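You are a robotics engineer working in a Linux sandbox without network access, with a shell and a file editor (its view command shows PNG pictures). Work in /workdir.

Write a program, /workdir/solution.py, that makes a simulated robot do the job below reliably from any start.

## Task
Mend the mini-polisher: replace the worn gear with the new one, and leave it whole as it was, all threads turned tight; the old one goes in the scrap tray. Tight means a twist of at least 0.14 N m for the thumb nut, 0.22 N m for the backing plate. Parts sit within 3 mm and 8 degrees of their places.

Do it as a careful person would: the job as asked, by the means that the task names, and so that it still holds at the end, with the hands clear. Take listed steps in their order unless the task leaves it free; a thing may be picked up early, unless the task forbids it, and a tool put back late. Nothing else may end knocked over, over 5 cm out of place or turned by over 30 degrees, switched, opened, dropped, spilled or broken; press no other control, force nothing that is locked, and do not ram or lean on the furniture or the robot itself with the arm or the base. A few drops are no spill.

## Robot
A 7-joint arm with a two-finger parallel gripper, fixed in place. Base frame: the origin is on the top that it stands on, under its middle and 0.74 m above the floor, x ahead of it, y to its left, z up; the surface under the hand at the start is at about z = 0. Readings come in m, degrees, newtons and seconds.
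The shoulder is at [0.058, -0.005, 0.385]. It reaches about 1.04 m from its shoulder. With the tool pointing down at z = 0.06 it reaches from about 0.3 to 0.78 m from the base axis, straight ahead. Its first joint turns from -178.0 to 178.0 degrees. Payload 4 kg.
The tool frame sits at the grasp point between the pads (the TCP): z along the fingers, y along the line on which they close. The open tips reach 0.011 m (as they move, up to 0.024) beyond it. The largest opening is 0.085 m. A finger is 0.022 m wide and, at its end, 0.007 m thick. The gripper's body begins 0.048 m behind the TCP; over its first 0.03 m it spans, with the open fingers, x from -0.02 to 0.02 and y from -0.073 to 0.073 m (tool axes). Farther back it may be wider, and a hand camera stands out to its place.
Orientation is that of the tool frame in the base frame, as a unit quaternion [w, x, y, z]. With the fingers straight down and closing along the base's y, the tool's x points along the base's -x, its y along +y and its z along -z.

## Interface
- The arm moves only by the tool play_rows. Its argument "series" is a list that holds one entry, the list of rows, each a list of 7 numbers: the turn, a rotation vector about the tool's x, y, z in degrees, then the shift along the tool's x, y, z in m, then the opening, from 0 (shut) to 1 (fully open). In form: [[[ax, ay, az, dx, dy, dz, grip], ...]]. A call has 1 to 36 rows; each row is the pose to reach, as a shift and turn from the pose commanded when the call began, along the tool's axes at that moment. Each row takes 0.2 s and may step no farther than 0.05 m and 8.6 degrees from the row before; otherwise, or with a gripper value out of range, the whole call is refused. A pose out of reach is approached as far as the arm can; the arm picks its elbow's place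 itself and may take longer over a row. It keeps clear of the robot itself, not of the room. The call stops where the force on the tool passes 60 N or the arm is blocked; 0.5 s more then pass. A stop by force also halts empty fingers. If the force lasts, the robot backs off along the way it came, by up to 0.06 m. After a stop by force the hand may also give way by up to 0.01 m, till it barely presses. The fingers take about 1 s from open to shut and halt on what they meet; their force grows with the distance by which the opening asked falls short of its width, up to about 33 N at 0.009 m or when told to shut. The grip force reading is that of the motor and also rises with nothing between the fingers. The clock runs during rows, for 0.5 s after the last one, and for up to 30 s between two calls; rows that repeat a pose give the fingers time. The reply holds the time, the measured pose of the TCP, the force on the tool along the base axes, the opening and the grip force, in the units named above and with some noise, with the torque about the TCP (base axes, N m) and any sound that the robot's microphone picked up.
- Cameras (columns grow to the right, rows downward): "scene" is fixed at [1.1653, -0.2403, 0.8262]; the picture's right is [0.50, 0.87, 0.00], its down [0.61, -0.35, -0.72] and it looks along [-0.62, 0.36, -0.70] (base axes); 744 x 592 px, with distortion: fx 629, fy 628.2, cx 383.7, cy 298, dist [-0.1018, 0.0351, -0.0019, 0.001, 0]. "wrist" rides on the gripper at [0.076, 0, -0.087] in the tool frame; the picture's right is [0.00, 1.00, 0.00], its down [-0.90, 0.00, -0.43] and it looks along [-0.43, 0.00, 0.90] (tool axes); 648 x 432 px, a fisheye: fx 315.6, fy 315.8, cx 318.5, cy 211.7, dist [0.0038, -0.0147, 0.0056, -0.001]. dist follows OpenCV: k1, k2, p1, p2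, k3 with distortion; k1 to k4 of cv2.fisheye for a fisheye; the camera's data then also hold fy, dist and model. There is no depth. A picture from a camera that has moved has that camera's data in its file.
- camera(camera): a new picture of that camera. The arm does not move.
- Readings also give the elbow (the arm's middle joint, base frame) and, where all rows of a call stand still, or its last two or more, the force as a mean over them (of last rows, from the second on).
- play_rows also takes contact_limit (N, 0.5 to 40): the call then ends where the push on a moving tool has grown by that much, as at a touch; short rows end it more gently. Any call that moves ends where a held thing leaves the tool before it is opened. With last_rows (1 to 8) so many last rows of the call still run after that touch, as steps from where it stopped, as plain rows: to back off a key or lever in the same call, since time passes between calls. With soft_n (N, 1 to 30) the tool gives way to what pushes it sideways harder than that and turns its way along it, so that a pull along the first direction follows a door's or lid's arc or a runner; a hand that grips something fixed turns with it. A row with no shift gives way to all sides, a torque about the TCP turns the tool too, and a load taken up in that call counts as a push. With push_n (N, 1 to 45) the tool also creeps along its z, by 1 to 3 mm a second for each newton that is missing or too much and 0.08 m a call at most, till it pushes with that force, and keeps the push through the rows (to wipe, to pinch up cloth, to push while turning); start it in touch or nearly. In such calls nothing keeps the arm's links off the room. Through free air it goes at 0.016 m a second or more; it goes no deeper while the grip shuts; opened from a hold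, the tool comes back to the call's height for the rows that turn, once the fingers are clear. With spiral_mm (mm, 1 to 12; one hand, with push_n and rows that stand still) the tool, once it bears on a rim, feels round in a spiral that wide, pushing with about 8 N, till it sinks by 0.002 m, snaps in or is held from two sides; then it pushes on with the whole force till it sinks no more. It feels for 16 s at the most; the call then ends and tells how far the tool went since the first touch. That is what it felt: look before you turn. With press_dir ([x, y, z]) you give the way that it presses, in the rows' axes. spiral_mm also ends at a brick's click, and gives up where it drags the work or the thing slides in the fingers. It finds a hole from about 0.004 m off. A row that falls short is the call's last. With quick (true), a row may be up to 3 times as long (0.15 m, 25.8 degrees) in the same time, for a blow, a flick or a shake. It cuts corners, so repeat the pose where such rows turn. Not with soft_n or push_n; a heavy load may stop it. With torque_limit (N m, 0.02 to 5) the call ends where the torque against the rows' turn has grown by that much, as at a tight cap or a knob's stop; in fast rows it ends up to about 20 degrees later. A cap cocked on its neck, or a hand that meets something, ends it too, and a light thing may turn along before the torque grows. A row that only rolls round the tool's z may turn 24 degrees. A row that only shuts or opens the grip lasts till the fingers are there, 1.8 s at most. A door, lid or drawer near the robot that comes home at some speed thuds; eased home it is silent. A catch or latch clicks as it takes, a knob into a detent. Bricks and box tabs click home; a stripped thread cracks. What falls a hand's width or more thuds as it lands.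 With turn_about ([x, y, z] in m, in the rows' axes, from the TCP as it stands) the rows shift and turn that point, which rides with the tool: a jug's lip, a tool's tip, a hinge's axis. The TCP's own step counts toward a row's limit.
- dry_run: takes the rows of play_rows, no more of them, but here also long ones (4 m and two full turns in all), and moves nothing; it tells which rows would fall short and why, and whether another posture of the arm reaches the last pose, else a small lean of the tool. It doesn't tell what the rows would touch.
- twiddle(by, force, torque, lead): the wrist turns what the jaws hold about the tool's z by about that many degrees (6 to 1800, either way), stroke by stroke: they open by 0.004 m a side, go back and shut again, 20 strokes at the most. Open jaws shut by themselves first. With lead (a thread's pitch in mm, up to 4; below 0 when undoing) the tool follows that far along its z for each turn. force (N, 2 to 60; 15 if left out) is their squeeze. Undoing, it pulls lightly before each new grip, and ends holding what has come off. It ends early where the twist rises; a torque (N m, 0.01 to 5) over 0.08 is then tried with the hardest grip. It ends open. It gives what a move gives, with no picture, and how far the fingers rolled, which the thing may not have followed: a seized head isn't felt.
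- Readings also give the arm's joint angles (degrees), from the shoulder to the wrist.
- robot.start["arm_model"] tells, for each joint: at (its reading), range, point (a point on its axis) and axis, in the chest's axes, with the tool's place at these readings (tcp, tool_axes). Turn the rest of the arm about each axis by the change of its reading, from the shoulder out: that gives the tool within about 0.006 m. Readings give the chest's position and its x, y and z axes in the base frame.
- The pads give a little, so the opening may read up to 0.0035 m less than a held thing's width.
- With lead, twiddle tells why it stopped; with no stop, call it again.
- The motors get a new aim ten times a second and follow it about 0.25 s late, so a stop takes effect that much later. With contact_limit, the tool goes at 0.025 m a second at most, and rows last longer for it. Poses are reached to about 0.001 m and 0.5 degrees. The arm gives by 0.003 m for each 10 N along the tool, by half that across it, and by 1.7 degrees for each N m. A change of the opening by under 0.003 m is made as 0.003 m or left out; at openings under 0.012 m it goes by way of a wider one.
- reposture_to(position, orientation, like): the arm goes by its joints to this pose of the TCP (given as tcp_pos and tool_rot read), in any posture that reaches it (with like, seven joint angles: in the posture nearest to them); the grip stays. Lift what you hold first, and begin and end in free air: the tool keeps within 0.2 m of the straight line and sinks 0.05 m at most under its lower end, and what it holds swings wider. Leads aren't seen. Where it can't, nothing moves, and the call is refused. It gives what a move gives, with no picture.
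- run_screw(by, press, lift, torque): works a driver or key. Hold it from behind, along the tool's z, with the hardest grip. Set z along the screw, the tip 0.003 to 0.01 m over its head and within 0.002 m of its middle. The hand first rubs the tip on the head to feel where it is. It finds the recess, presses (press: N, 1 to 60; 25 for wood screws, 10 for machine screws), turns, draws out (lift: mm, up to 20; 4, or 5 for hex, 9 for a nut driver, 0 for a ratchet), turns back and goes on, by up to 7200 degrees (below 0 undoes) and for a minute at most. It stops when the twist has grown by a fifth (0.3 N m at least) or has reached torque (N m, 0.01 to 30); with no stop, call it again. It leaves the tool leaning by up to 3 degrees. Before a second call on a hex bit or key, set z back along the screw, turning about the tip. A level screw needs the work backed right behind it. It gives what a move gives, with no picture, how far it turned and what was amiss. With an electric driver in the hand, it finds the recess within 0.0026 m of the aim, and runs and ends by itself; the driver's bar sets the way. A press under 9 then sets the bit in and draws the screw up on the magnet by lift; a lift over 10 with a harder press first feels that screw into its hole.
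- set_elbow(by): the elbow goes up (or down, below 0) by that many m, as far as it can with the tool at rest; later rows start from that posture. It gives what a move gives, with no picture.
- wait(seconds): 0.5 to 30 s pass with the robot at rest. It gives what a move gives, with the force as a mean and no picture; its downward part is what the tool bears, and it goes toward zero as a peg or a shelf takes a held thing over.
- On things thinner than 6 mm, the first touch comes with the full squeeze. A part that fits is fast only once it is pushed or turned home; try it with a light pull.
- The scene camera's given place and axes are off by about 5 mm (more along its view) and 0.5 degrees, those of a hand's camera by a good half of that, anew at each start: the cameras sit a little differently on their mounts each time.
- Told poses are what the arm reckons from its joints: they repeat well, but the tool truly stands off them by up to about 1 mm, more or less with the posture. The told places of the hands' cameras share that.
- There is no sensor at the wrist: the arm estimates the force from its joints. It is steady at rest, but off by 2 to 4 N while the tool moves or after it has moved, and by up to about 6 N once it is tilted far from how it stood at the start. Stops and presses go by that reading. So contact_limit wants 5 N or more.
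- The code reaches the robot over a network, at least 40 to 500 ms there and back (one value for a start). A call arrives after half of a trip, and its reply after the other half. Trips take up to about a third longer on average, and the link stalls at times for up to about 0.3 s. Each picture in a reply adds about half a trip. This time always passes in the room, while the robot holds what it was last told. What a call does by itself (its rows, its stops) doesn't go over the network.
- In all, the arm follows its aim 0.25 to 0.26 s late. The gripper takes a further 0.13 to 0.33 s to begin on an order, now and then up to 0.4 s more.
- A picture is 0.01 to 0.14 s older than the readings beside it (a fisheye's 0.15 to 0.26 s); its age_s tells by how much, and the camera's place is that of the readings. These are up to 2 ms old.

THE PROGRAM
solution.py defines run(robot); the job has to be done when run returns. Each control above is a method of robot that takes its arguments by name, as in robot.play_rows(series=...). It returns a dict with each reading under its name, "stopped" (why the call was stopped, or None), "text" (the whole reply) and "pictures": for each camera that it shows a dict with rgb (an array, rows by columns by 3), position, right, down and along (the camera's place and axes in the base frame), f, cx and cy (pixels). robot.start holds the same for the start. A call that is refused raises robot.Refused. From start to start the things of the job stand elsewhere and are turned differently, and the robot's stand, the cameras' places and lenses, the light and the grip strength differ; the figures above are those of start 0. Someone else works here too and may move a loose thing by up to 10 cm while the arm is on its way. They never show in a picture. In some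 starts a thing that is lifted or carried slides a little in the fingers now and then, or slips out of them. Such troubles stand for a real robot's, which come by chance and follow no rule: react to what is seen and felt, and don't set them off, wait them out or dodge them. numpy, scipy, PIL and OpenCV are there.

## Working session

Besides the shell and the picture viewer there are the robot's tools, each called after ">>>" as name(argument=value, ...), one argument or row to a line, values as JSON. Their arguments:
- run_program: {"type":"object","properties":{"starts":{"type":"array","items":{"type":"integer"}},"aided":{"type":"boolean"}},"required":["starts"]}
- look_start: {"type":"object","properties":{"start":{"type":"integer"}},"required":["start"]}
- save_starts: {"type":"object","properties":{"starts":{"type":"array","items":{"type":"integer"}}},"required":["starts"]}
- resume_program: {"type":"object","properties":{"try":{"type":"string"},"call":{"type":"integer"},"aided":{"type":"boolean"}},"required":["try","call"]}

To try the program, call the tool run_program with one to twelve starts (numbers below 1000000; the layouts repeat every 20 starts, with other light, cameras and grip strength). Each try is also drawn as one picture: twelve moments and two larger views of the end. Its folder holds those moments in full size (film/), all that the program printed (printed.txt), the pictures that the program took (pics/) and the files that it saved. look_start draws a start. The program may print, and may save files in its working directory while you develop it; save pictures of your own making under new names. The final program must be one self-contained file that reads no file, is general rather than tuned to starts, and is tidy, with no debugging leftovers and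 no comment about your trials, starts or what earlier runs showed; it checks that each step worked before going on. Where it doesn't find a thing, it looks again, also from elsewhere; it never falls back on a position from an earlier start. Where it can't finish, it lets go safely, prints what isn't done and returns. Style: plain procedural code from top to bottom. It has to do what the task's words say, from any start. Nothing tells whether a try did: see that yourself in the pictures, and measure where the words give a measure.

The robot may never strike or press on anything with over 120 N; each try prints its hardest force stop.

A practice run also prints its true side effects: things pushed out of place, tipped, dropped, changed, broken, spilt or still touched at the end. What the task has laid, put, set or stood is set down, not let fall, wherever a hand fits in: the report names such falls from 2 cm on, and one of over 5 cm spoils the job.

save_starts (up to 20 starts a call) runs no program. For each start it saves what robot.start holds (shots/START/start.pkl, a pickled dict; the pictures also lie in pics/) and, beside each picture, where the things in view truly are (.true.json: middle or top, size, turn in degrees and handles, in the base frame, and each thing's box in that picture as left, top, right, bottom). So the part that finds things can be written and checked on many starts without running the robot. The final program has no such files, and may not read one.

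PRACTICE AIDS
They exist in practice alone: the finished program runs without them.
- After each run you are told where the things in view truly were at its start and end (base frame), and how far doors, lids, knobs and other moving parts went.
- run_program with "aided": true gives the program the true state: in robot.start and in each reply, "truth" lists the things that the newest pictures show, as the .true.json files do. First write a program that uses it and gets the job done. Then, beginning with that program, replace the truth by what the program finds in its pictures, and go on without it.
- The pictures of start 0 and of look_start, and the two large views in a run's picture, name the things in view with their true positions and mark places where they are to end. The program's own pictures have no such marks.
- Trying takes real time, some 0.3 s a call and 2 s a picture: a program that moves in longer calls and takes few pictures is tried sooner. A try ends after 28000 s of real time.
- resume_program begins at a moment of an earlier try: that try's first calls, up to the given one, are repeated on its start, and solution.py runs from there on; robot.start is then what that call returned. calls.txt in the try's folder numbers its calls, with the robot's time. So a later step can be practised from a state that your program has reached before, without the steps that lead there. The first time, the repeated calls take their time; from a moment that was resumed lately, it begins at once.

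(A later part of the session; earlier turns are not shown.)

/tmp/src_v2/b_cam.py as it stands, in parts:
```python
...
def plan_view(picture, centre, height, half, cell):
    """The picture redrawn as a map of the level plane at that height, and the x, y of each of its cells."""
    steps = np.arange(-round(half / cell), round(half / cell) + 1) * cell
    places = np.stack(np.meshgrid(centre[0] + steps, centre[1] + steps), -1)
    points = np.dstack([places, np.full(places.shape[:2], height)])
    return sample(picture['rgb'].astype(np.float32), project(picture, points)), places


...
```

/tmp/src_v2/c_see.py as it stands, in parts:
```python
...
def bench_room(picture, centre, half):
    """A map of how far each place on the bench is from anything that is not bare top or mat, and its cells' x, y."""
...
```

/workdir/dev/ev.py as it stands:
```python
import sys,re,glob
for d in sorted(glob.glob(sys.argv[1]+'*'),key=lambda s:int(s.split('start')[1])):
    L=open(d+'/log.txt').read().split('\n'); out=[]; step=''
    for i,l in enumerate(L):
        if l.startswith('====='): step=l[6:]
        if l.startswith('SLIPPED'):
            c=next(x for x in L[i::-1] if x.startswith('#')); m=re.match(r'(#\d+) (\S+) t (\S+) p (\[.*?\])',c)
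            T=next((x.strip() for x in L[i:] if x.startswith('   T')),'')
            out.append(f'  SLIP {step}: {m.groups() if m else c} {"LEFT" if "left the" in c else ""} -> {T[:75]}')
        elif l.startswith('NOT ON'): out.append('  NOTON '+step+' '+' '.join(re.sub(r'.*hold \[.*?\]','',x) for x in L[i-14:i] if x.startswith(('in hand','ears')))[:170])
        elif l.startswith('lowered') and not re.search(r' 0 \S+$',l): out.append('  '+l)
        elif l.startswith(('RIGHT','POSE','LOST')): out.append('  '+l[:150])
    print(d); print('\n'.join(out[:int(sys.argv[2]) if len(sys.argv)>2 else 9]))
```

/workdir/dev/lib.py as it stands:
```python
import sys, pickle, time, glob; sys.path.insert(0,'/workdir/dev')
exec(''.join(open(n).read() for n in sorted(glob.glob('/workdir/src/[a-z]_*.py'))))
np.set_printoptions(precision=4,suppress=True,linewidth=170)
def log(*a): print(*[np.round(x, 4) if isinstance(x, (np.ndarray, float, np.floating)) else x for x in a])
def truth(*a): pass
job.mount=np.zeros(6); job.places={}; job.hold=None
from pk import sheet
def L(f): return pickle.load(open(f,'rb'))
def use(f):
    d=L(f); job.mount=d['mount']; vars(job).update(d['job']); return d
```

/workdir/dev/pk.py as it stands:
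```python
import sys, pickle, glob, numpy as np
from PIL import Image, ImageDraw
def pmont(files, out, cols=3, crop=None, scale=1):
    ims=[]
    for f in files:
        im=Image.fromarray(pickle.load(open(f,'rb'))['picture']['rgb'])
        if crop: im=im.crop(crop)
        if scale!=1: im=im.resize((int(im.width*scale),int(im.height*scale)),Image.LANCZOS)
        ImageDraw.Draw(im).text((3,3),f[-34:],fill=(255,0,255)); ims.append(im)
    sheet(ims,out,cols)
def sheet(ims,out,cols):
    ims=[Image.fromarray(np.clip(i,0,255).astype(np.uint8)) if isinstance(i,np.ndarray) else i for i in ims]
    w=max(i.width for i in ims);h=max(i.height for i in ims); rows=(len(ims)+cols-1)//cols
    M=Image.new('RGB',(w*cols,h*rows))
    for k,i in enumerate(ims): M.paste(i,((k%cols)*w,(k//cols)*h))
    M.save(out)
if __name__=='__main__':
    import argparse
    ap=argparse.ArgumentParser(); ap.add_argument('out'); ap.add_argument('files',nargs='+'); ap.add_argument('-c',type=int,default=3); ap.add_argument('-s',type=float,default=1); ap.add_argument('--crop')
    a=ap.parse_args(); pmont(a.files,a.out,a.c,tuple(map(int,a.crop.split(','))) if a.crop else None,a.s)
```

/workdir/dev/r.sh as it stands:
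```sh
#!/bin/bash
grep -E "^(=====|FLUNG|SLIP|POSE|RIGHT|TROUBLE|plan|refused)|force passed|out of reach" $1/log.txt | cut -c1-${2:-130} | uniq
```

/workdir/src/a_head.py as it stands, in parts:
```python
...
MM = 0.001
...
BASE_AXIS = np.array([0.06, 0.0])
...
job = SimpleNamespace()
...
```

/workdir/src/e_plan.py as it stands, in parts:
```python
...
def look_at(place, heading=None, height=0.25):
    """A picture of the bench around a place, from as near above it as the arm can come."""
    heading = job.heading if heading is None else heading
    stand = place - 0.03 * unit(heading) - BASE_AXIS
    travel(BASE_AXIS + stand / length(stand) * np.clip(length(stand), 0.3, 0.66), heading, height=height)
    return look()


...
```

>>> run_program(
  starts=[40,41,42,43,45,46,48,49,51,54,58,59],
  aided=true,
)

```text
start 40: the program ran to its end; ended at 587 s after 303 calls; force stops 0; side effects: none; picture: runs/037_start40/film.png
truly, at the start (base frame, m): new gear middle [0.313, 0.261, 0.011], turned 82.0 degrees; gear cover middle [0.49, 0.14, 0.087], turned 0.0 degrees; grease seal middle [0.49, 0.14, 0.103], turned 0.0 degrees; dust collar middle [0.49, 0.14, 0.113], turned 0.0 degrees; foam pad middle [0.49, 0.14, 0.154], turned 0.0 degrees; thumb nut middle [0.49, 0.094, 0.096], turned 0.0 degrees; thumb nut middle [0.49, 0.186, 0.096], turned 0.0 degrees; backing plate middle [0.49, 0.14, 0.13], turned 0.0 degrees; scrap tray top [0.855, 0.21, 0.004], turned 0.0 degrees; leaflet middle [0.586, 0.409, 0.133], turned 2.0 degrees
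truly, at the end (base frame, m): new gear middle [0.313, 0.261, 0.011], turned 82.0 degrees; ball bearing middle [0.49, 0.14, 0.09], turned 0.0 degrees; gear cover middle [0.569, 0.05, 0.012], turned 90.0 degrees; grease seal middle [0.578, -0.118, 0.004], turned 0.0 degrees; dust collar middle [0.679, -0.028, 0.006], turned 0.0 degrees; foam pad middle [0.549, -0.043, 0.011], turned 6.0 degrees; thumb nut middle [0.651, -0.097, 0.013], turned -153.0 degrees; thumb nut middle [0.534, -0.159, 0.013], turned -158.0 degrees; backing plate middle [0.384, -0.106, 0.012], turned 75.0 degrees; worn gear middle [0.49, 0.14, 0.074], turned 0.0 degrees; scrap tray top [0.855, 0.21, 0.004], turned 0.0 degrees; leaflet middle [0.586, 0.409, 0.133], turned 2.0 degrees; scrap tray middle [0.855, 0.21, 0.015], turned 0.0 degrees
Stopped: there is no room to set down the gear cover. Not done: take off the gear cover; take off the ball bearing; take off the worn gear; fit the new gear; fit the ball bearing; fit the gear cover; fit the left thumb nut; fit the right thumb nut; fit the grease seal; fit the dust collar; fit the backing plate; fit the foam pad

start 41: the program ran to its end; ended at 1293 s after 672 calls; force stops 0; side effects: none; picture: runs/037_start41/film.png
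truly, at the start (base frame, m): new gear middle [0.584, 0.441, 0.011], turned -116.0 degrees; gear cover middle [0.39, 0.24, 0.087], turned 0.0 degrees; grease seal middle [0.39, 0.24, 0.103], turned 0.0 degrees; dust collar middle [0.39, 0.24, 0.113], turned 0.0 degrees; foam pad middle [0.39, 0.24, 0.154], turned 0.0 degrees; thumb nut middle [0.39, 0.194, 0.096], turned 0.0 degrees; thumb nut middle [0.39, 0.286, 0.096], turned 0.0 degrees; backing plate middle [0.39, 0.24, 0.13], turned 0.0 degrees; scrap tray top [0.755, 0.31, 0.004], turned 0.0 degrees; leaflet middle [0.292, 0.538, 0.133], turned 13.0 degrees
truly, at the end (base frame, m): gear cover middle [0.39, 0.241, 0.087], turned 0.0 degrees; grease seal middle [0.391, 0.24, 0.103], turned 105.0 degrees; dust collar middle [0.39, 0.24, 0.113], turned 75.0 degrees; foam pad middle [0.39, 0.24, 0.153], turned -14.0 degrees; thumb nut middle [0.39, 0.194, 0.096], turned -71.0 degrees; thumb nut middle [0.39, 0.286, 0.096], turned 17.0 degrees; backing plate middle [0.39, 0.24, 0.13], turned 149.0 degrees; worn gear middle [0.74, 0.305, 0.015], turned 25.0 degrees; scrap tray top [0.755, 0.31, 0.004], turned 0.0 degrees; leaflet middle [0.292, 0.538, 0.133], turned 13.0 degrees
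The new gear is in, the polisher is whole and tight, and the worn gear is in the scrap tray.

start 42: the program ran to its end; ended at 1433 s after 666 calls; force stops 0; side effects: none; picture: runs/037_start42/film.png
truly, at the start (base frame, m): new gear middle [0.361, 0.396, 0.011], turned -33.0 degrees; gear cover middle [0.39, 0.29, 0.087], turned 0.0 degrees; grease seal middle [0.39, 0.29, 0.103], turned 0.0 degrees; dust collar middle [0.39, 0.29, 0.113], turned 0.0 degrees; foam pad middle [0.39, 0.29, 0.154], turned 0.0 degrees; thumb nut middle [0.39, 0.244, 0.096], turned 0.0 degrees; thumb nut middle [0.39, 0.336, 0.096], turned 0.0 degrees; backing plate middle [0.39, 0.29, 0.13], turned 0.0 degrees; scrap tray top [0.755, 0.36, 0.004], turned 0.0 degrees
truly, at the end (base frame, m): gear cover middle [0.391, 0.29, 0.087], turned 0.0 degrees; dust collar middle [0.39, 0.289, 0.113], turned 0.0 degrees; foam pad middle [0.39, 0.29, 0.153], turned 0.0 degrees; thumb nut middle [0.39, 0.244, 0.096], turned -77.0 degrees; thumb nut middle [0.39, 0.336, 0.096], turned 145.0 degrees; backing plate middle [0.39, 0.29, 0.13], turned 153.0 degrees; worn gear middle [0.739, 0.355, 0.015], turned 27.0 degrees; scrap tray top [0.755, 0.36, 0.004], turned 0.0 degrees; leaflet middle [0.375, 0.561, 0.133], turned 4.0 degrees
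The new gear is in, the polisher is whole and tight, and the worn gear is in the scrap tray.

start 43: the program ran to its end; ended at 1345 s after 652 calls; force stops 0; side effects: none; picture: runs/037_start43/film.png
truly, at the start (base frame, m): new gear middle [0.309, -0.028, 0.011], turned -80.0 degrees; gear cover middle [0.49, 0.19, 0.087], turned 0.0 degrees; grease seal middle [0.49, 0.19, 0.103], turned 0.0 degrees; dust collar middle [0.49, 0.19, 0.113], turned 0.0 degrees; foam pad middle [0.49, 0.19, 0.154], turned 0.0 degrees; thumb nut middle [0.49, 0.144, 0.096], turned 0.0 degrees; thumb nut middle [0.49, 0.236, 0.096], turned 0.0 degrees; backing plate middle [0.49, 0.19, 0.13], turned 0.0 degrees; scrap tray top [0.855, 0.26, 0.004], turned 0.0 degrees
truly, at the end (base frame, m): gear cover middle [0.49, 0.191, 0.087], turned 0.0 degrees; grease seal middle [0.491, 0.19, 0.103], turned 90.0 degrees; dust collar middle [0.49, 0.191, 0.113], turned 0.0 degrees; foam pad middle [0.49, 0.19, 0.153], turned 0.0 degrees; thumb nut middle [0.49, 0.144, 0.096], turned -109.0 degrees; thumb nut middle [0.49, 0.236, 0.096], turned -114.0 degrees; backing plate middle [0.49, 0.19, 0.13], turned 124.0 degrees; worn gear middle [0.837, 0.257, 0.015], turned 18.0 degrees; scrap tray top [0.855, 0.26, 0.004], turned 0.0 degrees; leaflet middle [0.487, 0.485, 0.133], turned 3.0 degrees
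The new gear is in, the polisher is whole and tight, and the worn gear is in the scrap tray.

start 45: the program ran to its end; ended at 1277 s after 640 calls; force stops 0; side effects: none; picture: runs/037_start45/film.png
truly, at the start (base frame, m): new gear middle [0.076, -0.263, 0.011], turned -5.0 degrees; gear cover middle [0.19, -0.49, 0.087], turned -90.0 degrees; grease seal middle [0.19, -0.49, 0.103], turned -90.0 degrees; dust collar middle [0.19, -0.49, 0.113], turned -90.0 degrees; foam pad middle [0.19, -0.49, 0.154], turned -90.0 degrees; thumb nut middle [0.144, -0.49, 0.096], turned -90.0 degrees; thumb nut middle [0.236, -0.49, 0.096], turned -90.0 degrees; backing plate middle [0.19, -0.49, 0.13], turned -90.0 degrees; scrap tray top [0.26, -0.855, 0.004], turned -90.0 degrees
truly, at the end (base frame, m): gear cover middle [0.19, -0.491, 0.087], turned -90.0 degrees; grease seal middle [0.189, -0.49, 0.103], turned -135.0 degrees; dust collar middle [0.19, -0.491, 0.113], turned -90.0 degrees; foam pad middle [0.189, -0.491, 0.153], turned -103.0 degrees; thumb nut middle [0.144, -0.49, 0.096], turned 138.0 degrees; thumb nut middle [0.236, -0.49, 0.096], turned -145.0 degrees; backing plate middle [0.19, -0.49, 0.13], turned 51.0 degrees; worn gear middle [0.257, -0.832, 0.015], turned -77.0 degrees; scrap tray top [0.26, -0.855, 0.004], turned -90.0 degrees; leaflet middle [0.454, -0.415, 0.133], turned -96.0 degrees
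The new gear is in, the polisher is whole and tight, and the worn gear is in the scrap tray.

start 46: the program ran to its end; ended at 2025 s after 1237 calls; force stops 0; side effects: none; picture: runs/037_start46/film.png
truly, at the start (base frame, m): new gear middle [0.138, -0.244, 0.011], turned -85.0 degrees; gear cover middle [0.14, -0.44, 0.087], turned -90.0 degrees; grease seal middle [0.14, -0.44, 0.103], turned -90.0 degrees; dust collar middle [0.14, -0.44, 0.113], turned -90.0 degrees; foam pad middle [0.14, -0.44, 0.154], turned -90.0 degrees; thumb nut middle [0.094, -0.44, 0.096], turned -90.0 degrees; thumb nut middle [0.186, -0.44, 0.096], turned -90.0 degrees; backing plate middle [0.14, -0.44, 0.13], turned -90.0 degrees; scrap tray top [0.21, -0.805, 0.004], turned -90.0 degrees
truly, at the end (base frame, m): gear cover middle [0.14, -0.441, 0.087], turned -90.0 degrees; grease seal middle [0.14, -0.441, 0.103], turned -105.0 degrees; dust collar middle [0.14, -0.44, 0.113], turned 2.0 degrees; foam pad middle [0.14, -0.441, 0.153], turned 159.0 degrees; thumb nut middle [0.094, -0.44, 0.096], turned 140.0 degrees; thumb nut middle [0.186, -0.44, 0.096], turned 118.0 degrees; backing plate middle [0.14, -0.44, 0.13], turned 37.0 degrees; worn gear middle [0.206, -0.787, 0.015], turned -87.0 degrees; scrap tray top [0.21, -0.805, 0.004], turned -90.0 degrees; leaflet middle [0.387, -0.469, 0.133], turned -93.0 degrees
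The new gear is in, the polisher is whole and tight, and the worn gear is in the scrap tray.

start 48: the program ran to its end; ended at 1494 s after 764 calls; force stops 0; side effects: none; picture: runs/037_start48/film.png
truly, at the start (base frame, m): new gear middle [0.314, 0.447, 0.011], turned 143.0 degrees; gear cover middle [0.34, 0.29, 0.087], turned 0.0 degrees; grease seal middle [0.34, 0.29, 0.103], turned 0.0 degrees; dust collar middle [0.34, 0.29, 0.113], turned 0.0 degrees; foam pad middle [0.34, 0.29, 0.154], turned 0.0 degrees; thumb nut middle [0.34, 0.244, 0.096], turned 0.0 degrees; thumb nut middle [0.34, 0.336, 0.096], turned 0.0 degrees; backing plate middle [0.34, 0.29, 0.13], turned 0.0 degrees; scrap tray top [0.705, 0.36, 0.004], turned 0.0 degrees
truly, at the end (base frame, m): gear cover middle [0.34, 0.29, 0.087], turned 1.0 degrees; grease seal middle [0.341, 0.29, 0.103], turned 14.0 degrees; dust collar middle [0.34, 0.29, 0.113], turned 0.0 degrees; foam pad middle [0.339, 0.29, 0.153], turned -13.0 degrees; thumb nut middle [0.34, 0.244, 0.096], turned 104.0 degrees; thumb nut middle [0.34, 0.336, 0.096], turned -97.0 degrees; backing plate middle [0.34, 0.29, 0.13], turned 130.0 degrees; worn gear middle [0.691, 0.357, 0.015], turned 29.0 degrees; scrap tray top [0.705, 0.36, 0.004], turned 0.0 degrees; leaflet middle [0.353, 0.615, 0.133], turned 1.0 degrees
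The new gear is in, the polisher is whole and tight, and the worn gear is in the scrap tray.

start 49: the program ran to its end; ended at 1378 s after 785 calls; force stops 0; side effects: none; picture: runs/037_start49/film.png
truly, at the start (base frame, m): new gear middle [0.176, 0.254, 0.011], turned 81.0 degrees; gear cover middle [0.39, 0.19, 0.087], turned 0.0 degrees; grease seal middle [0.39, 0.19, 0.103], turned 0.0 degrees; dust collar middle [0.39, 0.19, 0.113], turned 0.0 degrees; foam pad middle [0.39, 0.19, 0.154], turned 0.0 degrees; thumb nut middle [0.39, 0.144, 0.096], turned 0.0 degrees; thumb nut middle [0.39, 0.236, 0.096], turned 0.0 degrees; backing plate middle [0.39, 0.19, 0.13], turned 0.0 degrees; scrap tray top [0.755, 0.26, 0.004], turned 0.0 degrees; leaflet middle [0.496, 0.522, 0.133], turned -7.0 degrees
truly, at the end (base frame, m): gear cover middle [0.39, 0.19, 0.087], turned 0.0 degrees; grease seal middle [0.391, 0.19, 0.103], turned 136.0 degrees; dust collar middle [0.39, 0.19, 0.113], turned 120.0 degrees; foam pad middle [0.389, 0.189, 0.153], turned 79.0 degrees; thumb nut middle [0.39, 0.144, 0.096], turned -35.0 degrees; thumb nut middle [0.39, 0.236, 0.096], turned -92.0 degrees; backing plate middle [0.39, 0.19, 0.13], turned 103.0 degrees; worn gear middle [0.738, 0.262, 0.015], turned 21.0 degrees; scrap tray top [0.755, 0.26, 0.004], turned 0.0 degrees; leaflet middle [0.496, 0.522, 0.133], turned -7.0 degrees
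The new gear is in, the polisher is whole and tight, and the worn gear is in the scrap tray.

start 51: the program ran to its end; ended at 1176 s after 659 calls; force stops 0; side effects: none; picture: runs/037_start51/film.png
truly, at the start (base frame, m): new gear middle [0.24, 0.234, 0.011], turned 157.0 degrees; gear cover middle [0.44, 0.29, 0.087], turned 0.0 degrees; grease seal middle [0.44, 0.29, 0.103], turned 0.0 degrees; dust collar middle [0.44, 0.29, 0.113], turned 0.0 degrees; foam pad middle [0.44, 0.29, 0.154], turned 0.0 degrees; thumb nut middle [0.44, 0.244, 0.096], turned 0.0 degrees; thumb nut middle [0.44, 0.336, 0.096], turned 0.0 degrees; backing plate middle [0.44, 0.29, 0.13], turned 0.0 degrees; scrap tray top [0.805, 0.36, 0.004], turned 0.0 degrees
truly, at the end (base frame, m): gear cover middle [0.44, 0.29, 0.087], turned 0.0 degrees; grease seal middle [0.44, 0.29, 0.103], turned -14.0 degrees; dust collar middle [0.44, 0.29, 0.113], turned 0.0 degrees; foam pad middle [0.439, 0.29, 0.153], turned 76.0 degrees; thumb nut middle [0.44, 0.244, 0.096], turned -151.0 degrees; thumb nut middle [0.44, 0.336, 0.096], turned -31.0 degrees; backing plate middle [0.44, 0.29, 0.13], turned 178.0 degrees; worn gear middle [0.783, 0.355, 0.015], turned 26.0 degrees; scrap tray top [0.805, 0.36, 0.004], turned 0.0 degrees; leaflet middle [0.425, 0.583, 0.133], turned -13.0 degrees
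The new gear is in, the polisher is whole and tight, and the worn gear is in the scrap tray.

start 54: the program ran to its end; ended at 1195 s after 657 calls; force stops 0; side effects: none; picture: runs/037_start54/film.png
truly, at the start (base frame, m): new gear middle [0.309, 0.096, 0.011], turned -69.0 degrees; gear cover middle [0.445, -0.035, 0.087], turned -45.0 degrees; grease seal middle [0.445, -0.035, 0.103], turned -45.0 degrees; dust collar middle [0.445, -0.035, 0.113], turned -45.0 degrees; foam pad middle [0.445, -0.035, 0.154], turned -45.0 degrees; thumb nut middle [0.413, -0.068, 0.096], turned -45.0 degrees; thumb nut middle [0.478, -0.003, 0.096], turned -45.0 degrees; backing plate middle [0.445, -0.035, 0.13], turned -45.0 degrees; scrap tray top [0.753, -0.244, 0.004], turned -45.0 degrees; leaflet middle [0.581, 0.15, 0.133], turned -29.0 degrees
truly, at the end (base frame, m): gear cover middle [0.445, -0.036, 0.087], turned -45.0 degrees; grease seal middle [0.446, -0.036, 0.103], turned -43.0 degrees; dust collar middle [0.446, -0.036, 0.113], turned -45.0 degrees; foam pad middle [0.445, -0.036, 0.153], turned -90.0 degrees; thumb nut middle [0.413, -0.068, 0.096], turned 177.0 degrees; thumb nut middle [0.478, -0.003, 0.096], turned -130.0 degrees; backing plate middle [0.445, -0.035, 0.13], turned 88.0 degrees; worn gear middle [0.74, -0.237, 0.015], turned -19.0 degrees; scrap tray top [0.753, -0.244, 0.004], turned -45.0 degrees; leaflet middle [0.581, 0.15, 0.133], turned -29.0 degrees
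The new gear is in, the polisher is whole and tight, and the worn gear is in the scrap tray.

start 58: the program ran to its end; ended at 1560 s after 872 calls; force stops 0; side effects: none; picture: runs/037_start58/film.png
truly, at the start (base frame, m): new gear middle [0.385, 0.25, 0.011], turned 41.0 degrees; gear cover middle [0.49, 0.24, 0.087], turned 0.0 degrees; grease seal middle [0.49, 0.24, 0.103], turned 0.0 degrees; dust collar middle [0.49, 0.24, 0.113], turned 0.0 degrees; foam pad middle [0.49, 0.24, 0.154], turned 0.0 degrees; thumb nut middle [0.49, 0.194, 0.096], turned 0.0 degrees; thumb nut middle [0.49, 0.286, 0.096], turned 0.0 degrees; backing plate middle [0.49, 0.24, 0.13], turned 0.0 degrees; scrap tray top [0.855, 0.31, 0.004], turned 0.0 degrees; leaflet middle [0.376, 0.533, 0.133], turned 3.0 degrees
truly, at the end (base frame, m): gear cover middle [0.49, 0.24, 0.087], turned 0.0 degrees; grease seal middle [0.491, 0.24, 0.103], turned 0.0 degrees; dust collar middle [0.49, 0.24, 0.113], turned 30.0 degrees; foam pad middle [0.489, 0.24, 0.153], turned 60.0 degrees; thumb nut middle [0.49, 0.194, 0.096], turned 14.0 degrees; thumb nut middle [0.49, 0.286, 0.096], turned 175.0 degrees; backing plate middle [0.49, 0.24, 0.13], turned 129.0 degrees; worn gear middle [0.837, 0.307, 0.015], turned 22.0 degrees; scrap tray top [0.855, 0.31, 0.004], turned 0.0 degrees; leaflet middle [0.376, 0.533, 0.133], turned 3.0 degrees
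The new gear is in, the polisher is whole and tight, and the worn gear is in the scrap tray.

start 59: the program ran to its end; ended at 1160 s after 663 calls; force stops 0; side effects: none; picture: runs/037_start59/film.png
truly, at the start (base frame, m): new gear middle [0.284, 0.324, 0.011], turned -63.0 degrees; gear cover middle [0.39, 0.24, 0.087], turned 0.0 degrees; grease seal middle [0.39, 0.24, 0.103], turned 0.0 degrees; dust collar middle [0.39, 0.24, 0.113], turned 0.0 degrees; foam pad middle [0.39, 0.24, 0.154], turned 0.0 degrees; thumb nut middle [0.39, 0.194, 0.096], turned 0.0 degrees; thumb nut middle [0.39, 0.286, 0.096], turned 0.0 degrees; backing plate middle [0.39, 0.24, 0.13], turned 0.0 degrees; scrap tray top [0.755, 0.31, 0.004], turned 0.0 degrees
truly, at the end (base frame, m): gear cover middle [0.39, 0.24, 0.087], turned 0.0 degrees; grease seal middle [0.39, 0.24, 0.103], turned 15.0 degrees; dust collar middle [0.39, 0.24, 0.113], turned 75.0 degrees; foam pad middle [0.389, 0.24, 0.153], turned 0.0 degrees; thumb nut middle [0.39, 0.194, 0.096], turned -79.0 degrees; thumb nut middle [0.39, 0.286, 0.096], turned -97.0 degrees; backing plate middle [0.39, 0.24, 0.13], turned 140.0 degrees; worn gear middle [0.739, 0.307, 0.015], turned 24.0 degrees; scrap tray top [0.755, 0.31, 0.004], turned 0.0 degrees; leaflet middle [0.281, 0.554, 0.133], turned 9.0 degrees
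The new gear is in, the polisher is whole and tight, and the worn gear is in the scrap tray.
```

```bash
cd /workdir; python3 dev/ev.py runs/037 14 | cut -c1-190; grep -E "^park" runs/037_start40/log.txt; grep -h -E "^park gear cover" runs/037*/log.txt | awk '{print $NF}' | tr '\n' ' '
```

```text
runs/037_start40

runs/037_start41

runs/037_start42

runs/037_start43

runs/037_start45

runs/037_start46
  SLIP take off the foam pad: ('#42', 'move<travel<set_down', '63.7', '[0.0417, -0.378, 0.1818]') LEFT -> T foam pad [-0.023, -0.166, 0.028] yaw -71.0 tilt 90 [-0.008, 0.064]
  POSE foam pad [-0.0226 -0.1662  0.0286] tilt 95 dir -163 lift 0.0 score 0.5297
  RIGHT pose [-0.025, -0.17, 0.042, -117.596, -15.0] cost [np.float64(43.8)]
  POSE foam pad [-0.0242 -0.1702  0.0285] tilt 94 dir 180 lift 0.0 score 0.6617
  RIGHT pose [-0.027, -0.173, 0.042, -120.296, -15.0] cost [np.float64(43.3)]
  POSE foam pad [-0.0242 -0.171   0.0286] tilt 94 dir 180 lift 0.0 score 0.6625
  RIGHT pose [-0.03, -0.176, 0.041, -135.203, -30.0] cost [np.float64(43.4)]
  RIGHT pose [-0.046, -0.547, 0.042, -220.255, -30.0] cost [np.float64(36.6)]
  SLIP take off the foam pad: ('#241', 'move<<genexpr><swing_down', '283.5', '[-0.0296, -0.1755, 0.2397]') LEFT -> T foam pad [-0.059, -0.149, 0.011] yaw -59.0 tilt 180 [0.0, 0.022]
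  POSE foam pad [-0.0592 -0.1491  0.011 ] tilt 180 dir 0 lift 0.0 score 0.827
  RIGHT pose [-0.059, -0.16, 0.025, -90.0, -50.0] cost [np.float64(19.7)]
  POSE foam pad [-0.0592 -0.1475  0.011 ] tilt 180 dir 0 lift 0.0 score 0.8332
  RIGHT pose [-0.059, -0.158, 0.025, -90.0, -50.0] cost [np.float64(19.3)]
  POSE foam pad [-0.0584 -0.1467  0.011 ] tilt 180 dir 0 lift 0.0 score 0.8222
runs/037_start48
  SLIP take off the right thumb nut: ('#156', 'move<travel<set_down', '327.6', '[0.4745, -0.0332, 0.184]') LEFT -> T thumb nut [0.445, 0.039, 0.01] yaw 165.0 tilt 76 [-0.006, 0.026]
  POSE right thumb nut [0.4451 0.0387 0.0108] tilt 83 dir 72 lift 0.0 score 0.4739
  RIGHT pose [0.45, 0.053, 0.028, 72.087, -30.0] cost [np.float64(4.2)]
  RIGHT pose [0.449, 0.049, 0.028, 72.087, -15.0] cost [np.float64(5.0)]
  RIGHT pose [0.45, 0.053, 0.028, -107.913, 30.0] cost [np.float64(5.3)]
  RIGHT pose [0.493, -0.037, 0.031, -4.847, -52.0] cost [np.float64(2.3)]
  RIGHT pose [0.468, -0.02, 0.032, 115.153, -48.0] cost [np.float64(3.8)]
  RIGHT released at tilt 5.1537 [ 0.4752 -0.0352]
runs/037_start49
  SLIP take off the right thumb nut: ('#154', 'move<take_off<remove', '289.8', '[0.3896, 0.1442, 0.1476]') LEFT -> T thumb nut [0.666, 0.027, 0.013] yaw -140.0 tilt 0 [0.0, 0.026]
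  SLIP take off the left thumb nut: ('#223', 'move<travel<set_down', '437.7', '[0.4914, 0.1012, 0.1836]') LEFT -> T thumb nut [0.666, 0.027, 0.013] yaw -140.0 tilt 0 [0.0, 0.026]
  POSE left thumb nut [ 0.4452 -0.0314  0.011 ] tilt 89 dir -36 lift 0.0 score 0.5563
  RIGHT pose [0.457, -0.04, 0.028, -36.041, -30.0] cost [np.float64(3.8)]
  RIGHT pose [0.472, -0.126, 0.029, -168.153, 56.0] cost [np.float64(3.2)]
  RIGHT released at tilt 3.007 [ 0.456  -0.1298]
  NOTON fit the gear cover  [([0.25, 0.37], 0.83, 0.81)] ears -89.6072 -89.6758  [([0.65, 0.22], 0.73, 0.65)] ears -95.5741 -90.162
runs/037_start51

runs/037_start54

runs/037_start58
  POSE left thumb nut [0.4056 0.2012 0.0142] tilt 176 dir 180 lift 0.0005 score 0.6514
  RIGHT pose [0.393, 0.204, 0.026, 165.0, -50.0] cost [np.float64(29.6)]
  RIGHT pose [0.414, -0.016, 0.025, 148.595, 52.0] cost [np.float64(22.7)]
  RIGHT released at tilt 74.1385 [ 0.4017 -0.0084]
  POSE left thumb nut [ 0.3993 -0.0076  0.0108] tilt 85 dir 148 lift 0.0 score 0.5965
  RIGHT pose [0.39, -0.002, 0.028, 147.546, -15.0] cost [np.float64(3.1)]
  RIGHT pose [0.349, 0.252, 0.031, 117.678, 52.0] cost [np.float64(7.0)]
  RIGHT released at tilt 18.1201 [0.3437 0.2616]
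  POSE left thumb nut [0.3397 0.2696 0.0108] tilt 83 dir 112 lift 0.0 score 0.4709
  RIGHT pose [0.336, 0.28, 0.028, 111.941, -15.0] cost [np.float64(2.6)]
  RIGHT pose [0.414, -0.006, 0.029, -152.075, 60.0] cost [np.float64(4.0)]
  RIGHT released at tilt 8.0685 [ 0.4017 -0.0124]
  SLIP fit the foam pad: ('#840', 'move<travel<bring_over', '1523.5', '[0.6016, 0.0587, 0.1838]') LEFT -> T foam pad [0.592, 0.052, 0.011] yaw 1.0 tilt 0 [0.0, 0.022]
runs/037_start59

park foam pad [ 0.6022 -0.0398] 0.03
park backing plate [ 0.3842 -0.1058] 0.0304
park dust collar [ 0.6782 -0.0278] 0.03
park grease seal [ 0.5782 -0.1178] 0.0302
park right thumb nut [ 0.6502 -0.0958] 0.0302
park left thumb nut [ 0.5322 -0.1578] 0.03
park gear cover [ 0.6382 -0.1778] 0.0107
park gear cover [ 0.4462 -0.0438] 0.0039
park gear cover [ 0.4462 -0.0438] 0.0042
park gear cover [ 0.4462 -0.0438] 0.0039
park gear cover [ 0.4482 -0.0438] 0.0039
park gear cover [ 0.4462 -0.0438] 0.0039
park gear cover [ 0.4462 -0.0438] 0.0042
park gear cover [ 0.4482 -0.0418] 0.0035
0.0107 0.0039 0.0042 0.0039 0.0039 0.0039 0.0042 0.0035 0.0151 0.0158 0.0131 0.015 0.0098 0.0235 0.0246 0.0206 0.0075 0.0242 0.031 0.0303 0.0055 0.031 0.0035 0.0079 0.0091 0.0302 0.0139 0.0303 0.0163 0.0174 
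```

```bash
cd /workdir; cat > /tmp/t4.py <<'E'
exec(open('dev/lib.py').read())
run='runs/037_start40'
vars(job).update(L(f'{run}/state06.pk')['job'])
lines=open(f'{run}/log.txt').read().split('\n'); k=next(i for i,l in enumerate(lines) if l.startswith('park gear cover'))
ns=[l.split()[2] for l in lines[:k] if ' PIC ' in l][-1:]+[l.split()[2] for l in lines[k:] if ' PIC ' in l][:3]
middle=job.room[1][150,150]; print(middle,job.kept_free[0][1])
ims=[];maps=[]
for n in ns:
    p=use(f'{run}/{n}.pkl')['picture']; g,pl=bench_room(p,middle,0.3); v,_=plan_view(p,middle,0,0.3,2*MM)
    r=np.linalg.norm(pl-BASE_AXIS,axis=2)
    v[(abs(r-0.34)<0.001)|(abs(r-0.66)<0.001)]=(255,0,255)
    ims.append(v[::-1]); maps.append(np.dstack([g*3000]*3)[::-1])
sheet(ims+maps,'/tmp/m.png',4)
for f in sorted(glob.glob(run+'/*look_at.pkl')):
    print(f[-16:],[t['centre'] for t in L(f)['truth'] or [] if t['name']=='foam pad'])
E
python3 /tmp/t4.py | head -14
```

```text
[ 0.6002 -0.0898] [ 0.4902 -0.0698]
0024_look_at.pkl [[0.49, 0.14, 0.154]]
0027_look_at.pkl [[0.49, 0.14, 0.154]]
0030_look_at.pkl [[0.49, 0.14, 0.154]]
0036_look_at.pkl [[0.49, 0.14, 0.154]]
0050_look_at.pkl [[0.601, -0.04, 0.011]]
0080_look_at.pkl [[0.601, -0.04, 0.011]]
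0094_look_at.pkl [[0.601, -0.04, 0.011]]
0116_look_at.pkl [[0.601, -0.04, 0.011]]
0165_look_at.pkl [[0.549, -0.043, 0.011]]
0214_look_at.pkl [[0.549, -0.043, 0.011]]
0225_look_at.pkl [[0.549, -0.043, 0.011]]
0228_look_at.pkl [[0.549, -0.043, 0.011]]
0231_look_at.pkl [[0.549, -0.043, 0.011]]
```

View /tmp/m.png

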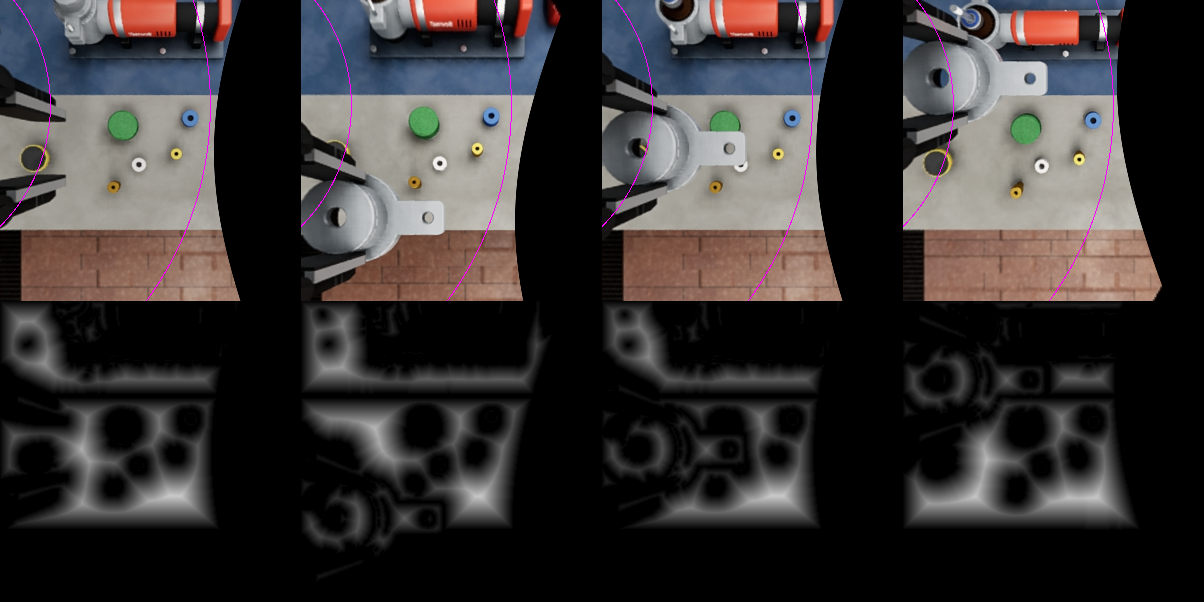

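```bash
cd /workdir; n=$(grep -n -m1 "^POSE" runs/037_start58/log.txt | cut -d: -f1); sed -n "1,${n}p" runs/037_start58/log.txt | awk '/=====/{buf=""} {buf=buf"\n"$0} END{print buf}' | grep -v -E "travel<look_at|^dry" | cut -c1-150 | head -50; grep "^park left" runs/037_start58/log.txt
```

```text
===== fit the left thumb nut
#387 PIC 0387_look_at wrist
   T thumb nut [0.661, 0.016, 0.013] yaw -141.0 tilt 0 [0.0, 0.026]
   T thumb nut [0.345, 0.188, 0.013] yaw -146.0 tilt 0 [0.0, 0.026]
spot left thumb nut [([0.3452, 0.1875], 0.97, 0.84)]
rivals []
plan left thumb nut 123.328 0 0.4833
#389 roll<travel<grip_upright t 693.7 p [0.3134, 0.1877, 0.2003] a 123.4 F [0.6, -0.9, -0.2] Tz 0.1 w 0.0144 gf 0.0 J [-1, -50, 47] 
#390 move<travel<grip_upright t 695.2 p [0.3453, 0.1874, 0.1691] a 123.4 F [-0.5, -0.3, -0.1] Tz 0.11 w 0.0365 gf 0.0 J [1, -45, 46] 
#391 move<grip_upright<pick_up t 696.6 p [0.3446, 0.1873, 0.0788] a 123.4 F [0.9, -0.3, 0.5] Tz -0.1 w 0.0365 gf 0.1 J [14, -26, 31] 
#393 PIC 0393_grip_upright wrist
   T thumb nut [0.661, 0.016, 0.013] yaw -141.0 tilt 0 [0.0, 0.026]
   T thumb nut [0.345, 0.188, 0.013] yaw -146.0 tilt 0 [0.0, 0.026]
spot left thumb nut [([0.3454, 0.1879], 0.96, 0.95)]
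rivals [0.5894]
#394 move<grip_upright<pick_up t 698.8 p [0.3453, 0.1879, 0.0557] a 123.4 F [1.0, 0.2, 0.4] Tz 0.06 w 0.0365 gf 0.0 J [18, -21, 26] 
#395 move<descend<grip_upright t 700.4 p [0.3447, 0.188, 0.0394] a 123.4 F [0.2, -1.0, 0.2] Tz 0.33 w 0.0365 gf 0.0 J [22, -16, 22] 
#396 jaws<grip<grip_upright t 702.0 p [0.3447, 0.1879, 0.0394] a 123.4 F [0.2, -1.04, 0.2] Tz 0.33 w 0.0 gf 28.3 J [22, -16, 22] 
#397 jaws<grip_upright<pick_up t 703.4 p [0.3447, 0.1879, 0.0393] a 123.4 F [0.22, -1.03, 0.2] Tz 0.36 w 0.036 gf 0.1 J [22, -16, 22] 
#402 PIC 0402_look_at wrist
spot left thumb nut [([0.4048, 0.2012], 0.96, 0.6)]
rivals []
plan left thumb nut 180.2617 -8 5.9628
#404 roll<travel<grip_upright t 711.9 p [0.3161, 0.1886, 0.1997] a -179.7 F [-0.7, -0.3, -0.9] Tz -0.02 w 0.036 gf 0.0 J [-14, -84, 77] 
#405 move<travel<grip_upright t 713.1 p [0.4025, 0.2015, 0.1684] a -179.8 F [-0.1, -0.4, 0.1] Tz 0.1 w 0.036 gf 0.1 J [-11, -75, 78] 
#406 move<grip_upright<pick_up t 714.5 p [0.4013, 0.2014, 0.0805] a -179.7 F [0.4, 0.8, -0.5] Tz -0.01 w 0.036 gf 0.1 J [-7, -65, 68] 
#408 PIC 0408_grip_upright wrist
spot left thumb nut [([0.3952, 0.202], 0.52, 0.26)]
rivals []
#413 PIC 0413_look_at wrist
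#416 PIC 0416_look_at wrist
#419 PIC 0419_look_at wrist
#422 PIC 0422_look_at wrist
POSE left thumb nut [0.4056 0.2012 0.0142] tilt 176 dir 180 lift 0.0005 score 0.6514
park left thumb nut [0.3437 0.1876] 0.0246
```

```bash
cd /workdir; n=$(grep -n -m1 "^POSE" runs/037_start48/log.txt | cut -d: -f1); sed -n "${n},+90p" runs/037_start48/log.txt | grep -E "RIGHT|descend|stopped|\||jaws" | cut -c1-175; echo; dev/r.sh runs/037_start46 | head -30;  n=$(grep -n -m1 "^POSE" runs/037_start46/log.txt | cut -d: -f1); sed -n "${n},+330p" runs/037_start46/log.txt | grep -E "RIGHT|descend|stopped|\||jaws" | cut -c1-175 | head -24
```

```text
#214 jaws<stand_up<search t 408.1 p [0.5795, 0.0598, 0.2703] a -0.5 F [0.11, 0.41, 0.16] Tz 0.04 w 0.0459 gf 0.0 J [14, 13, 0] 
RIGHT pose [0.45, 0.053, 0.028, 72.087, -30.0] cost [np.float64(4.2)]
#221 move<descend<swing_down t 421.1 p [0.4501, 0.0532, 0.0341] a 72.1 F [-1.8, 0.1, 0.2] Tz 0.01 w 0.0459 gf 0.1 J [28, 5, 26] stopped in row 18: the force on the tool change
#222 move<descend<swing_down t 422.4 p [0.4503, 0.0535, 0.0338] a 72.2 F [-2.03, 0.68, 4.04] Tz 0.08 w 0.0459 gf 0.4 J [28, 5, 26] 
#223 move<descend<swing_down t 423.4 p [0.4502, 0.0525, 0.034] a 72.1 F [-0.5, 0.7, 1.1] Tz -0.05 w 0.0459 gf 0.3 J [28, 5, 26] 
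RIGHT pose [0.449, 0.049, 0.028, 72.087, -15.0] cost [np.float64(5.0)]
#233 move<descend<swing_down t 446.4 p [0.4486, 0.0486, 0.0335] a 72.0 F [-1.5, 1.2, 0.0] Tz -0.09 w 0.0459 gf 0.1 J [15, -2, 27] stopped in row 18: the force on the tool chan
#234 move<descend<swing_down t 447.8 p [0.4487, 0.0486, 0.0332] a 71.8 F [-2.7, 0.79, 4.36] Tz -0.1 w 0.0459 gf 0.5 J [15, -2, 26] 
#235 move<descend<swing_down t 448.8 p [0.4488, 0.0486, 0.0334] a 72.0 F [-1.3, 0.8, 0.3] Tz 0.0 w 0.0459 gf 0.3 J [15, -2, 27] 
RIGHT pose [0.45, 0.053, 0.028, -107.913, 30.0] cost [np.float64(5.3)]
#245 move<descend<swing_down t 473.6 p [0.4499, 0.053, 0.0314] a -108.3 F [-0.9, -0.8, 0.9] Tz -0.12 w 0.0459 gf 0.1 J [45, 33, -122] stopped in row 18: the force on the tool 
#246 move<descend<swing_down t 474.9 p [0.4499, 0.0538, 0.0306] a -107.7 F [-1.79, 0.22, 4.07] Tz -0.02 w 0.0459 gf 0.0 J [46, 33, -122] 
#247 move<descend<swing_down t 475.9 p [0.4496, 0.0527, 0.0307] a -107.7 F [-1.3, -0.2, 1.4] Tz -0.14 w 0.0459 gf 0.0 J [45, 33, -122] 
#248 jaws<grip<stand_up t 478.0 p [0.4497, 0.0528, 0.0307] a -107.7 F [-1.2, -0.33, 1.05] Tz -0.16 w 0.0211 gf 36.9 J [45, 33, -122] 
RIGHT pose [0.493, -0.037, 0.031, -4.847, -52.0] cost [np.float64(2.3)]
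    | out of reach, approached as far as the arm can: row 1 (row 1: joint 6 at its end (1 is at the shoulder); short by 0.037 m and 2.0 degrees)
RIGHT pose [0.468, -0.02, 0.032, 115.153, -48.0] cost [np.float64(3.8)]
#264 move<descend<swing_down t 511.7 p [0.4679, -0.0211, 0.0326] a 115.4 F [-1.3, -0.8, 0.7] Tz 0.2 w 0.0211 gf 36.7 J [27, -5, -6] 
RIGHT released at tilt 5.1537 [ 0.4752 -0.0352]
#265 jaws<stand_up<search t 513.3 p [0.4679, -0.0212, 0.0328] a 115.2 F [-1.22, -0.83, 0.98] Tz 0.2 w 0.0462 gf 0.2 J [27, -5, -6] 
#279 move<descend<grip_upright t 538.7 p [0.4768, -0.0378, 0.039] a 115.0 F [-1.1, 0.3, -0.5] Tz 0.07 w 0.0363 gf 0.1 J [-42, -61, 53] 
#280 jaws<grip<grip_upright t 540.5 p [0.4768, -0.0379, 0.0392] a 114.9 F [-1.29, 0.52, 0.01] Tz 0.08 w 0.0211 gf 36.5 J [-43, -61, 53] 

===== find the polisher, the new gear and the scrap tray
===== take off the foam pad
SLIPPED foam pad
POSE foam pad [-0.0226 -0.1662  0.0286] tilt 95 dir -163 lift 0.0 score 0.5297
RIGHT pose [-0.025, -0.17, 0.042, -117.596, -15.0] cost [np.float64(43.8)]
POSE foam pad [-0.0242 -0.1702  0.0285] tilt 94 dir 180 lift 0.0 score 0.6617
RIGHT pose [-0.027, -0.173, 0.042, -120.296, -15.0] cost [np.float64(43.3)]
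POSE foam pad [-0.0242 -0.171   0.0286] tilt 94 dir 180 lift 0.0 score 0.6625
RIGHT pose [-0.03, -0.176, 0.041, -135.203, -30.0] cost [np.float64(43.4)]
RIGHT pose [-0.046, -0.547, 0.042, -220.255, -30.0] cost [np.float64(36.6)]
SLIPPED while righting foam pad
POSE foam pad [-0.0592 -0.1491  0.011 ] tilt 180 dir 0 lift 0.0 score 0.827
RIGHT pose [-0.059, -0.16, 0.025, -90.0, -50.0] cost [np.float64(19.7)]
POSE foam pad [-0.0592 -0.1475  0.011 ] tilt 180 dir 0 lift 0.0 score 0.8332
RIGHT pose [-0.059, -0.158, 0.025, -90.0, -50.0] cost [np.float64(19.3)]
POSE foam pad [-0.0584 -0.1467  0.011 ] tilt 180 dir 0 lift 0.0 score 0.8222
RIGHT pose [-0.058, -0.158, 0.025, -90.0, -50.0] cost [np.float64(19.5)]
RIGHT pose [-0.057, -0.336, 0.036, 27.758, 60.0] cost [np.float64(19.5)]
RIGHT released at tilt 70.0 [-0.042  -0.3286]
plan foam pad -74.9628 0 1.1391
===== take off the backing plate
===== take off the dust collar
===== take off the grease seal
===== take off the right thumb nut
===== take off the left thumb nut
SLIPPED left thumb nut
POSE left thumb nut [ 0.2185 -0.4277  0.0109] tilt 85 dir 64 lift 0.0 score 0.5832
RIGHT pose [0.225, -0.414, 0.032, 63.954, -30.0] cost [np.float64(17.5)]
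RIGHT pose [-0.141, -0.409, 0.03, -223.694, 56.0] cost [np.float64(2.3)]
RIGHT released at tilt 0.7287 [-0.156  -0.3946]
#88 jaws<stand_up<search t 129.3 p [-0.0914, -0.5006, 0.2702] a -90.0 F [-2.38, -2.09, 1.64] Tz -0.12 w 0.0725 gf 0.1 J [-102, 9, 22] 
RIGHT pose [-0.025, -0.17, 0.042, -117.596, -15.0] cost [np.float64(43.8)]
#116 move<descend<swing_down t 144.4 p [-0.0257, -0.1698, 0.0425] a -117.8 F [0.0, -0.9, -0.4] Tz 0.03 w 0.0725 gf 0.0 J [-116, 2, 18] 
#117 jaws<grip<stand_up t 146.1 p [-0.0257, -0.1697, 0.0428] a -117.8 F [-0.14, -0.68, 0.17] Tz 0.01 w 0.0393 gf 0.1 J [-116, 2, 18] stopped in row 1: the held thing left the 
#118 jaws<stand_up<search t 147.4 p [-0.0257, -0.1696, 0.0428] a -117.8 F [-0.35, -0.26, -0.3] Tz 0.0 w 0.0725 gf 0.1 J [-116, 2, 18] 
#153 jaws<stand_up<search t 196.7 p [-0.0905, -0.5002, 0.2704] a -90.2 F [-0.85, -1.02, 0.23] Tz 0.09 w 0.0725 gf 0.0 J [-109, -3, 15] 
RIGHT pose [-0.027, -0.173, 0.042, -120.296, -15.0] cost [np.float64(43.3)]
#177 move<descend<swing_down t 211.6 p [-0.0276, -0.1736, 0.0425] a -120.2 F [-1.0, -2.0, 0.9] Tz 0.01 w 0.0725 gf 0.2 J [-118, 0, 5] 
#178 jaws<grip<stand_up t 213.1 p [-0.0276, -0.1735, 0.0425] a -120.2 F [-1.05, -2.08, 0.94] Tz 0.01 w 0.0424 gf 0.2 J [-118, 0, 5] 
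#179 jaws<stand_up<search t 214.6 p [-0.0276, -0.1735, 0.0425] a -120.2 F [-1.05, -2.1, 0.96] Tz 0.01 w 0.0725 gf 0.1 J [-118, 0, 5] 
#214 jaws<stand_up<search t 263.4 p [-0.0903, -0.4998, 0.2706] a -90.0 F [-1.27, -2.55, 0.4] Tz -0.05 w 0.0725 gf 0.0 J [-108, -2, 16] 
RIGHT pose [-0.03, -0.176, 0.041, -135.203, -30.0] cost [np.float64(43.4)]
#238 move<descend<swing_down t 279.6 p [-0.0299, -0.1754, 0.0407] a -135.2 F [-1.6, -0.7, 0.6] Tz -0.1 w 0.0725 gf 0.1 J [-123, 3, 5] 
#239 jaws<grip<stand_up t 281.5 p [-0.0305, -0.176, 0.0416] a -135.2 F [-1.36, -0.73, 1.05] Tz -0.07 w 0.0416 gf 1.8 J [-123, 3, 5] 
RIGHT pose [-0.046, -0.547, 0.042, -220.255, -30.0] cost [np.float64(36.6)]
#241 move<<genexpr><swing_down t 283.5 p [-0.0296, -0.1755, 0.2397] a -135.3 F [-0.5, -2.8, 0.6] Tz 0.13 w 0.0416 gf 1.1 J [-119, 9, -2] stopped in row 5: the held thing left 
#242 jaws<stand_up<search t 285.2 p [-0.0297, -0.1755, 0.2395] a -135.2 F [-0.56, -2.79, 0.6] Tz 0.14 w 0.0725 gf 0.1 J [-119, 9, -2] 
    | heard: thud
#277 jaws<stand_up<search t 334.6 p [-0.0896, -0.4999, 0.2704] a -90.0 F [-1.1, -0.99, 1.63] Tz -0.08 w 0.0725 gf 0.0 J [-109, -4, 15] 
RIGHT pose [-0.059, -0.16, 0.025, -90.0, -50.0] cost [np.float64(19.7)]
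#284 move<descend<swing_down t 347.4 p [-0.0594, -0.1606, 0.0247] a -90.0 F [-2.0, -1.6, 0.1] Tz -0.14 w 0.0725 gf 0.1 J [-105, 3, 4] 
#285 jaws<grip<stand_up t 350.0 p [-0.0593, -0.1613, 0.0243] a -90.0 F [-2.16, -2.05, 0.99] Tz -0.29 w 0.0517 gf 0.3 J [-105, 3, 4] 
#286 jaws<stand_up<search t 351.5 p [-0.0593, -0.1614, 0.0241] a -90.0 F [-2.24, -2.07, -0.6] Tz -0.22 w 0.0725 gf 0.1 J [-105, 3, 4] 
#321 jaws<stand_up<search t 402.4 p [-0.0906, -0.5004, 0.2697] a -90.0 F [-1.02, -0.71, 2.42] Tz -0.09 w 0.0725 gf 0.1 J [-111, -6, 14] 
```

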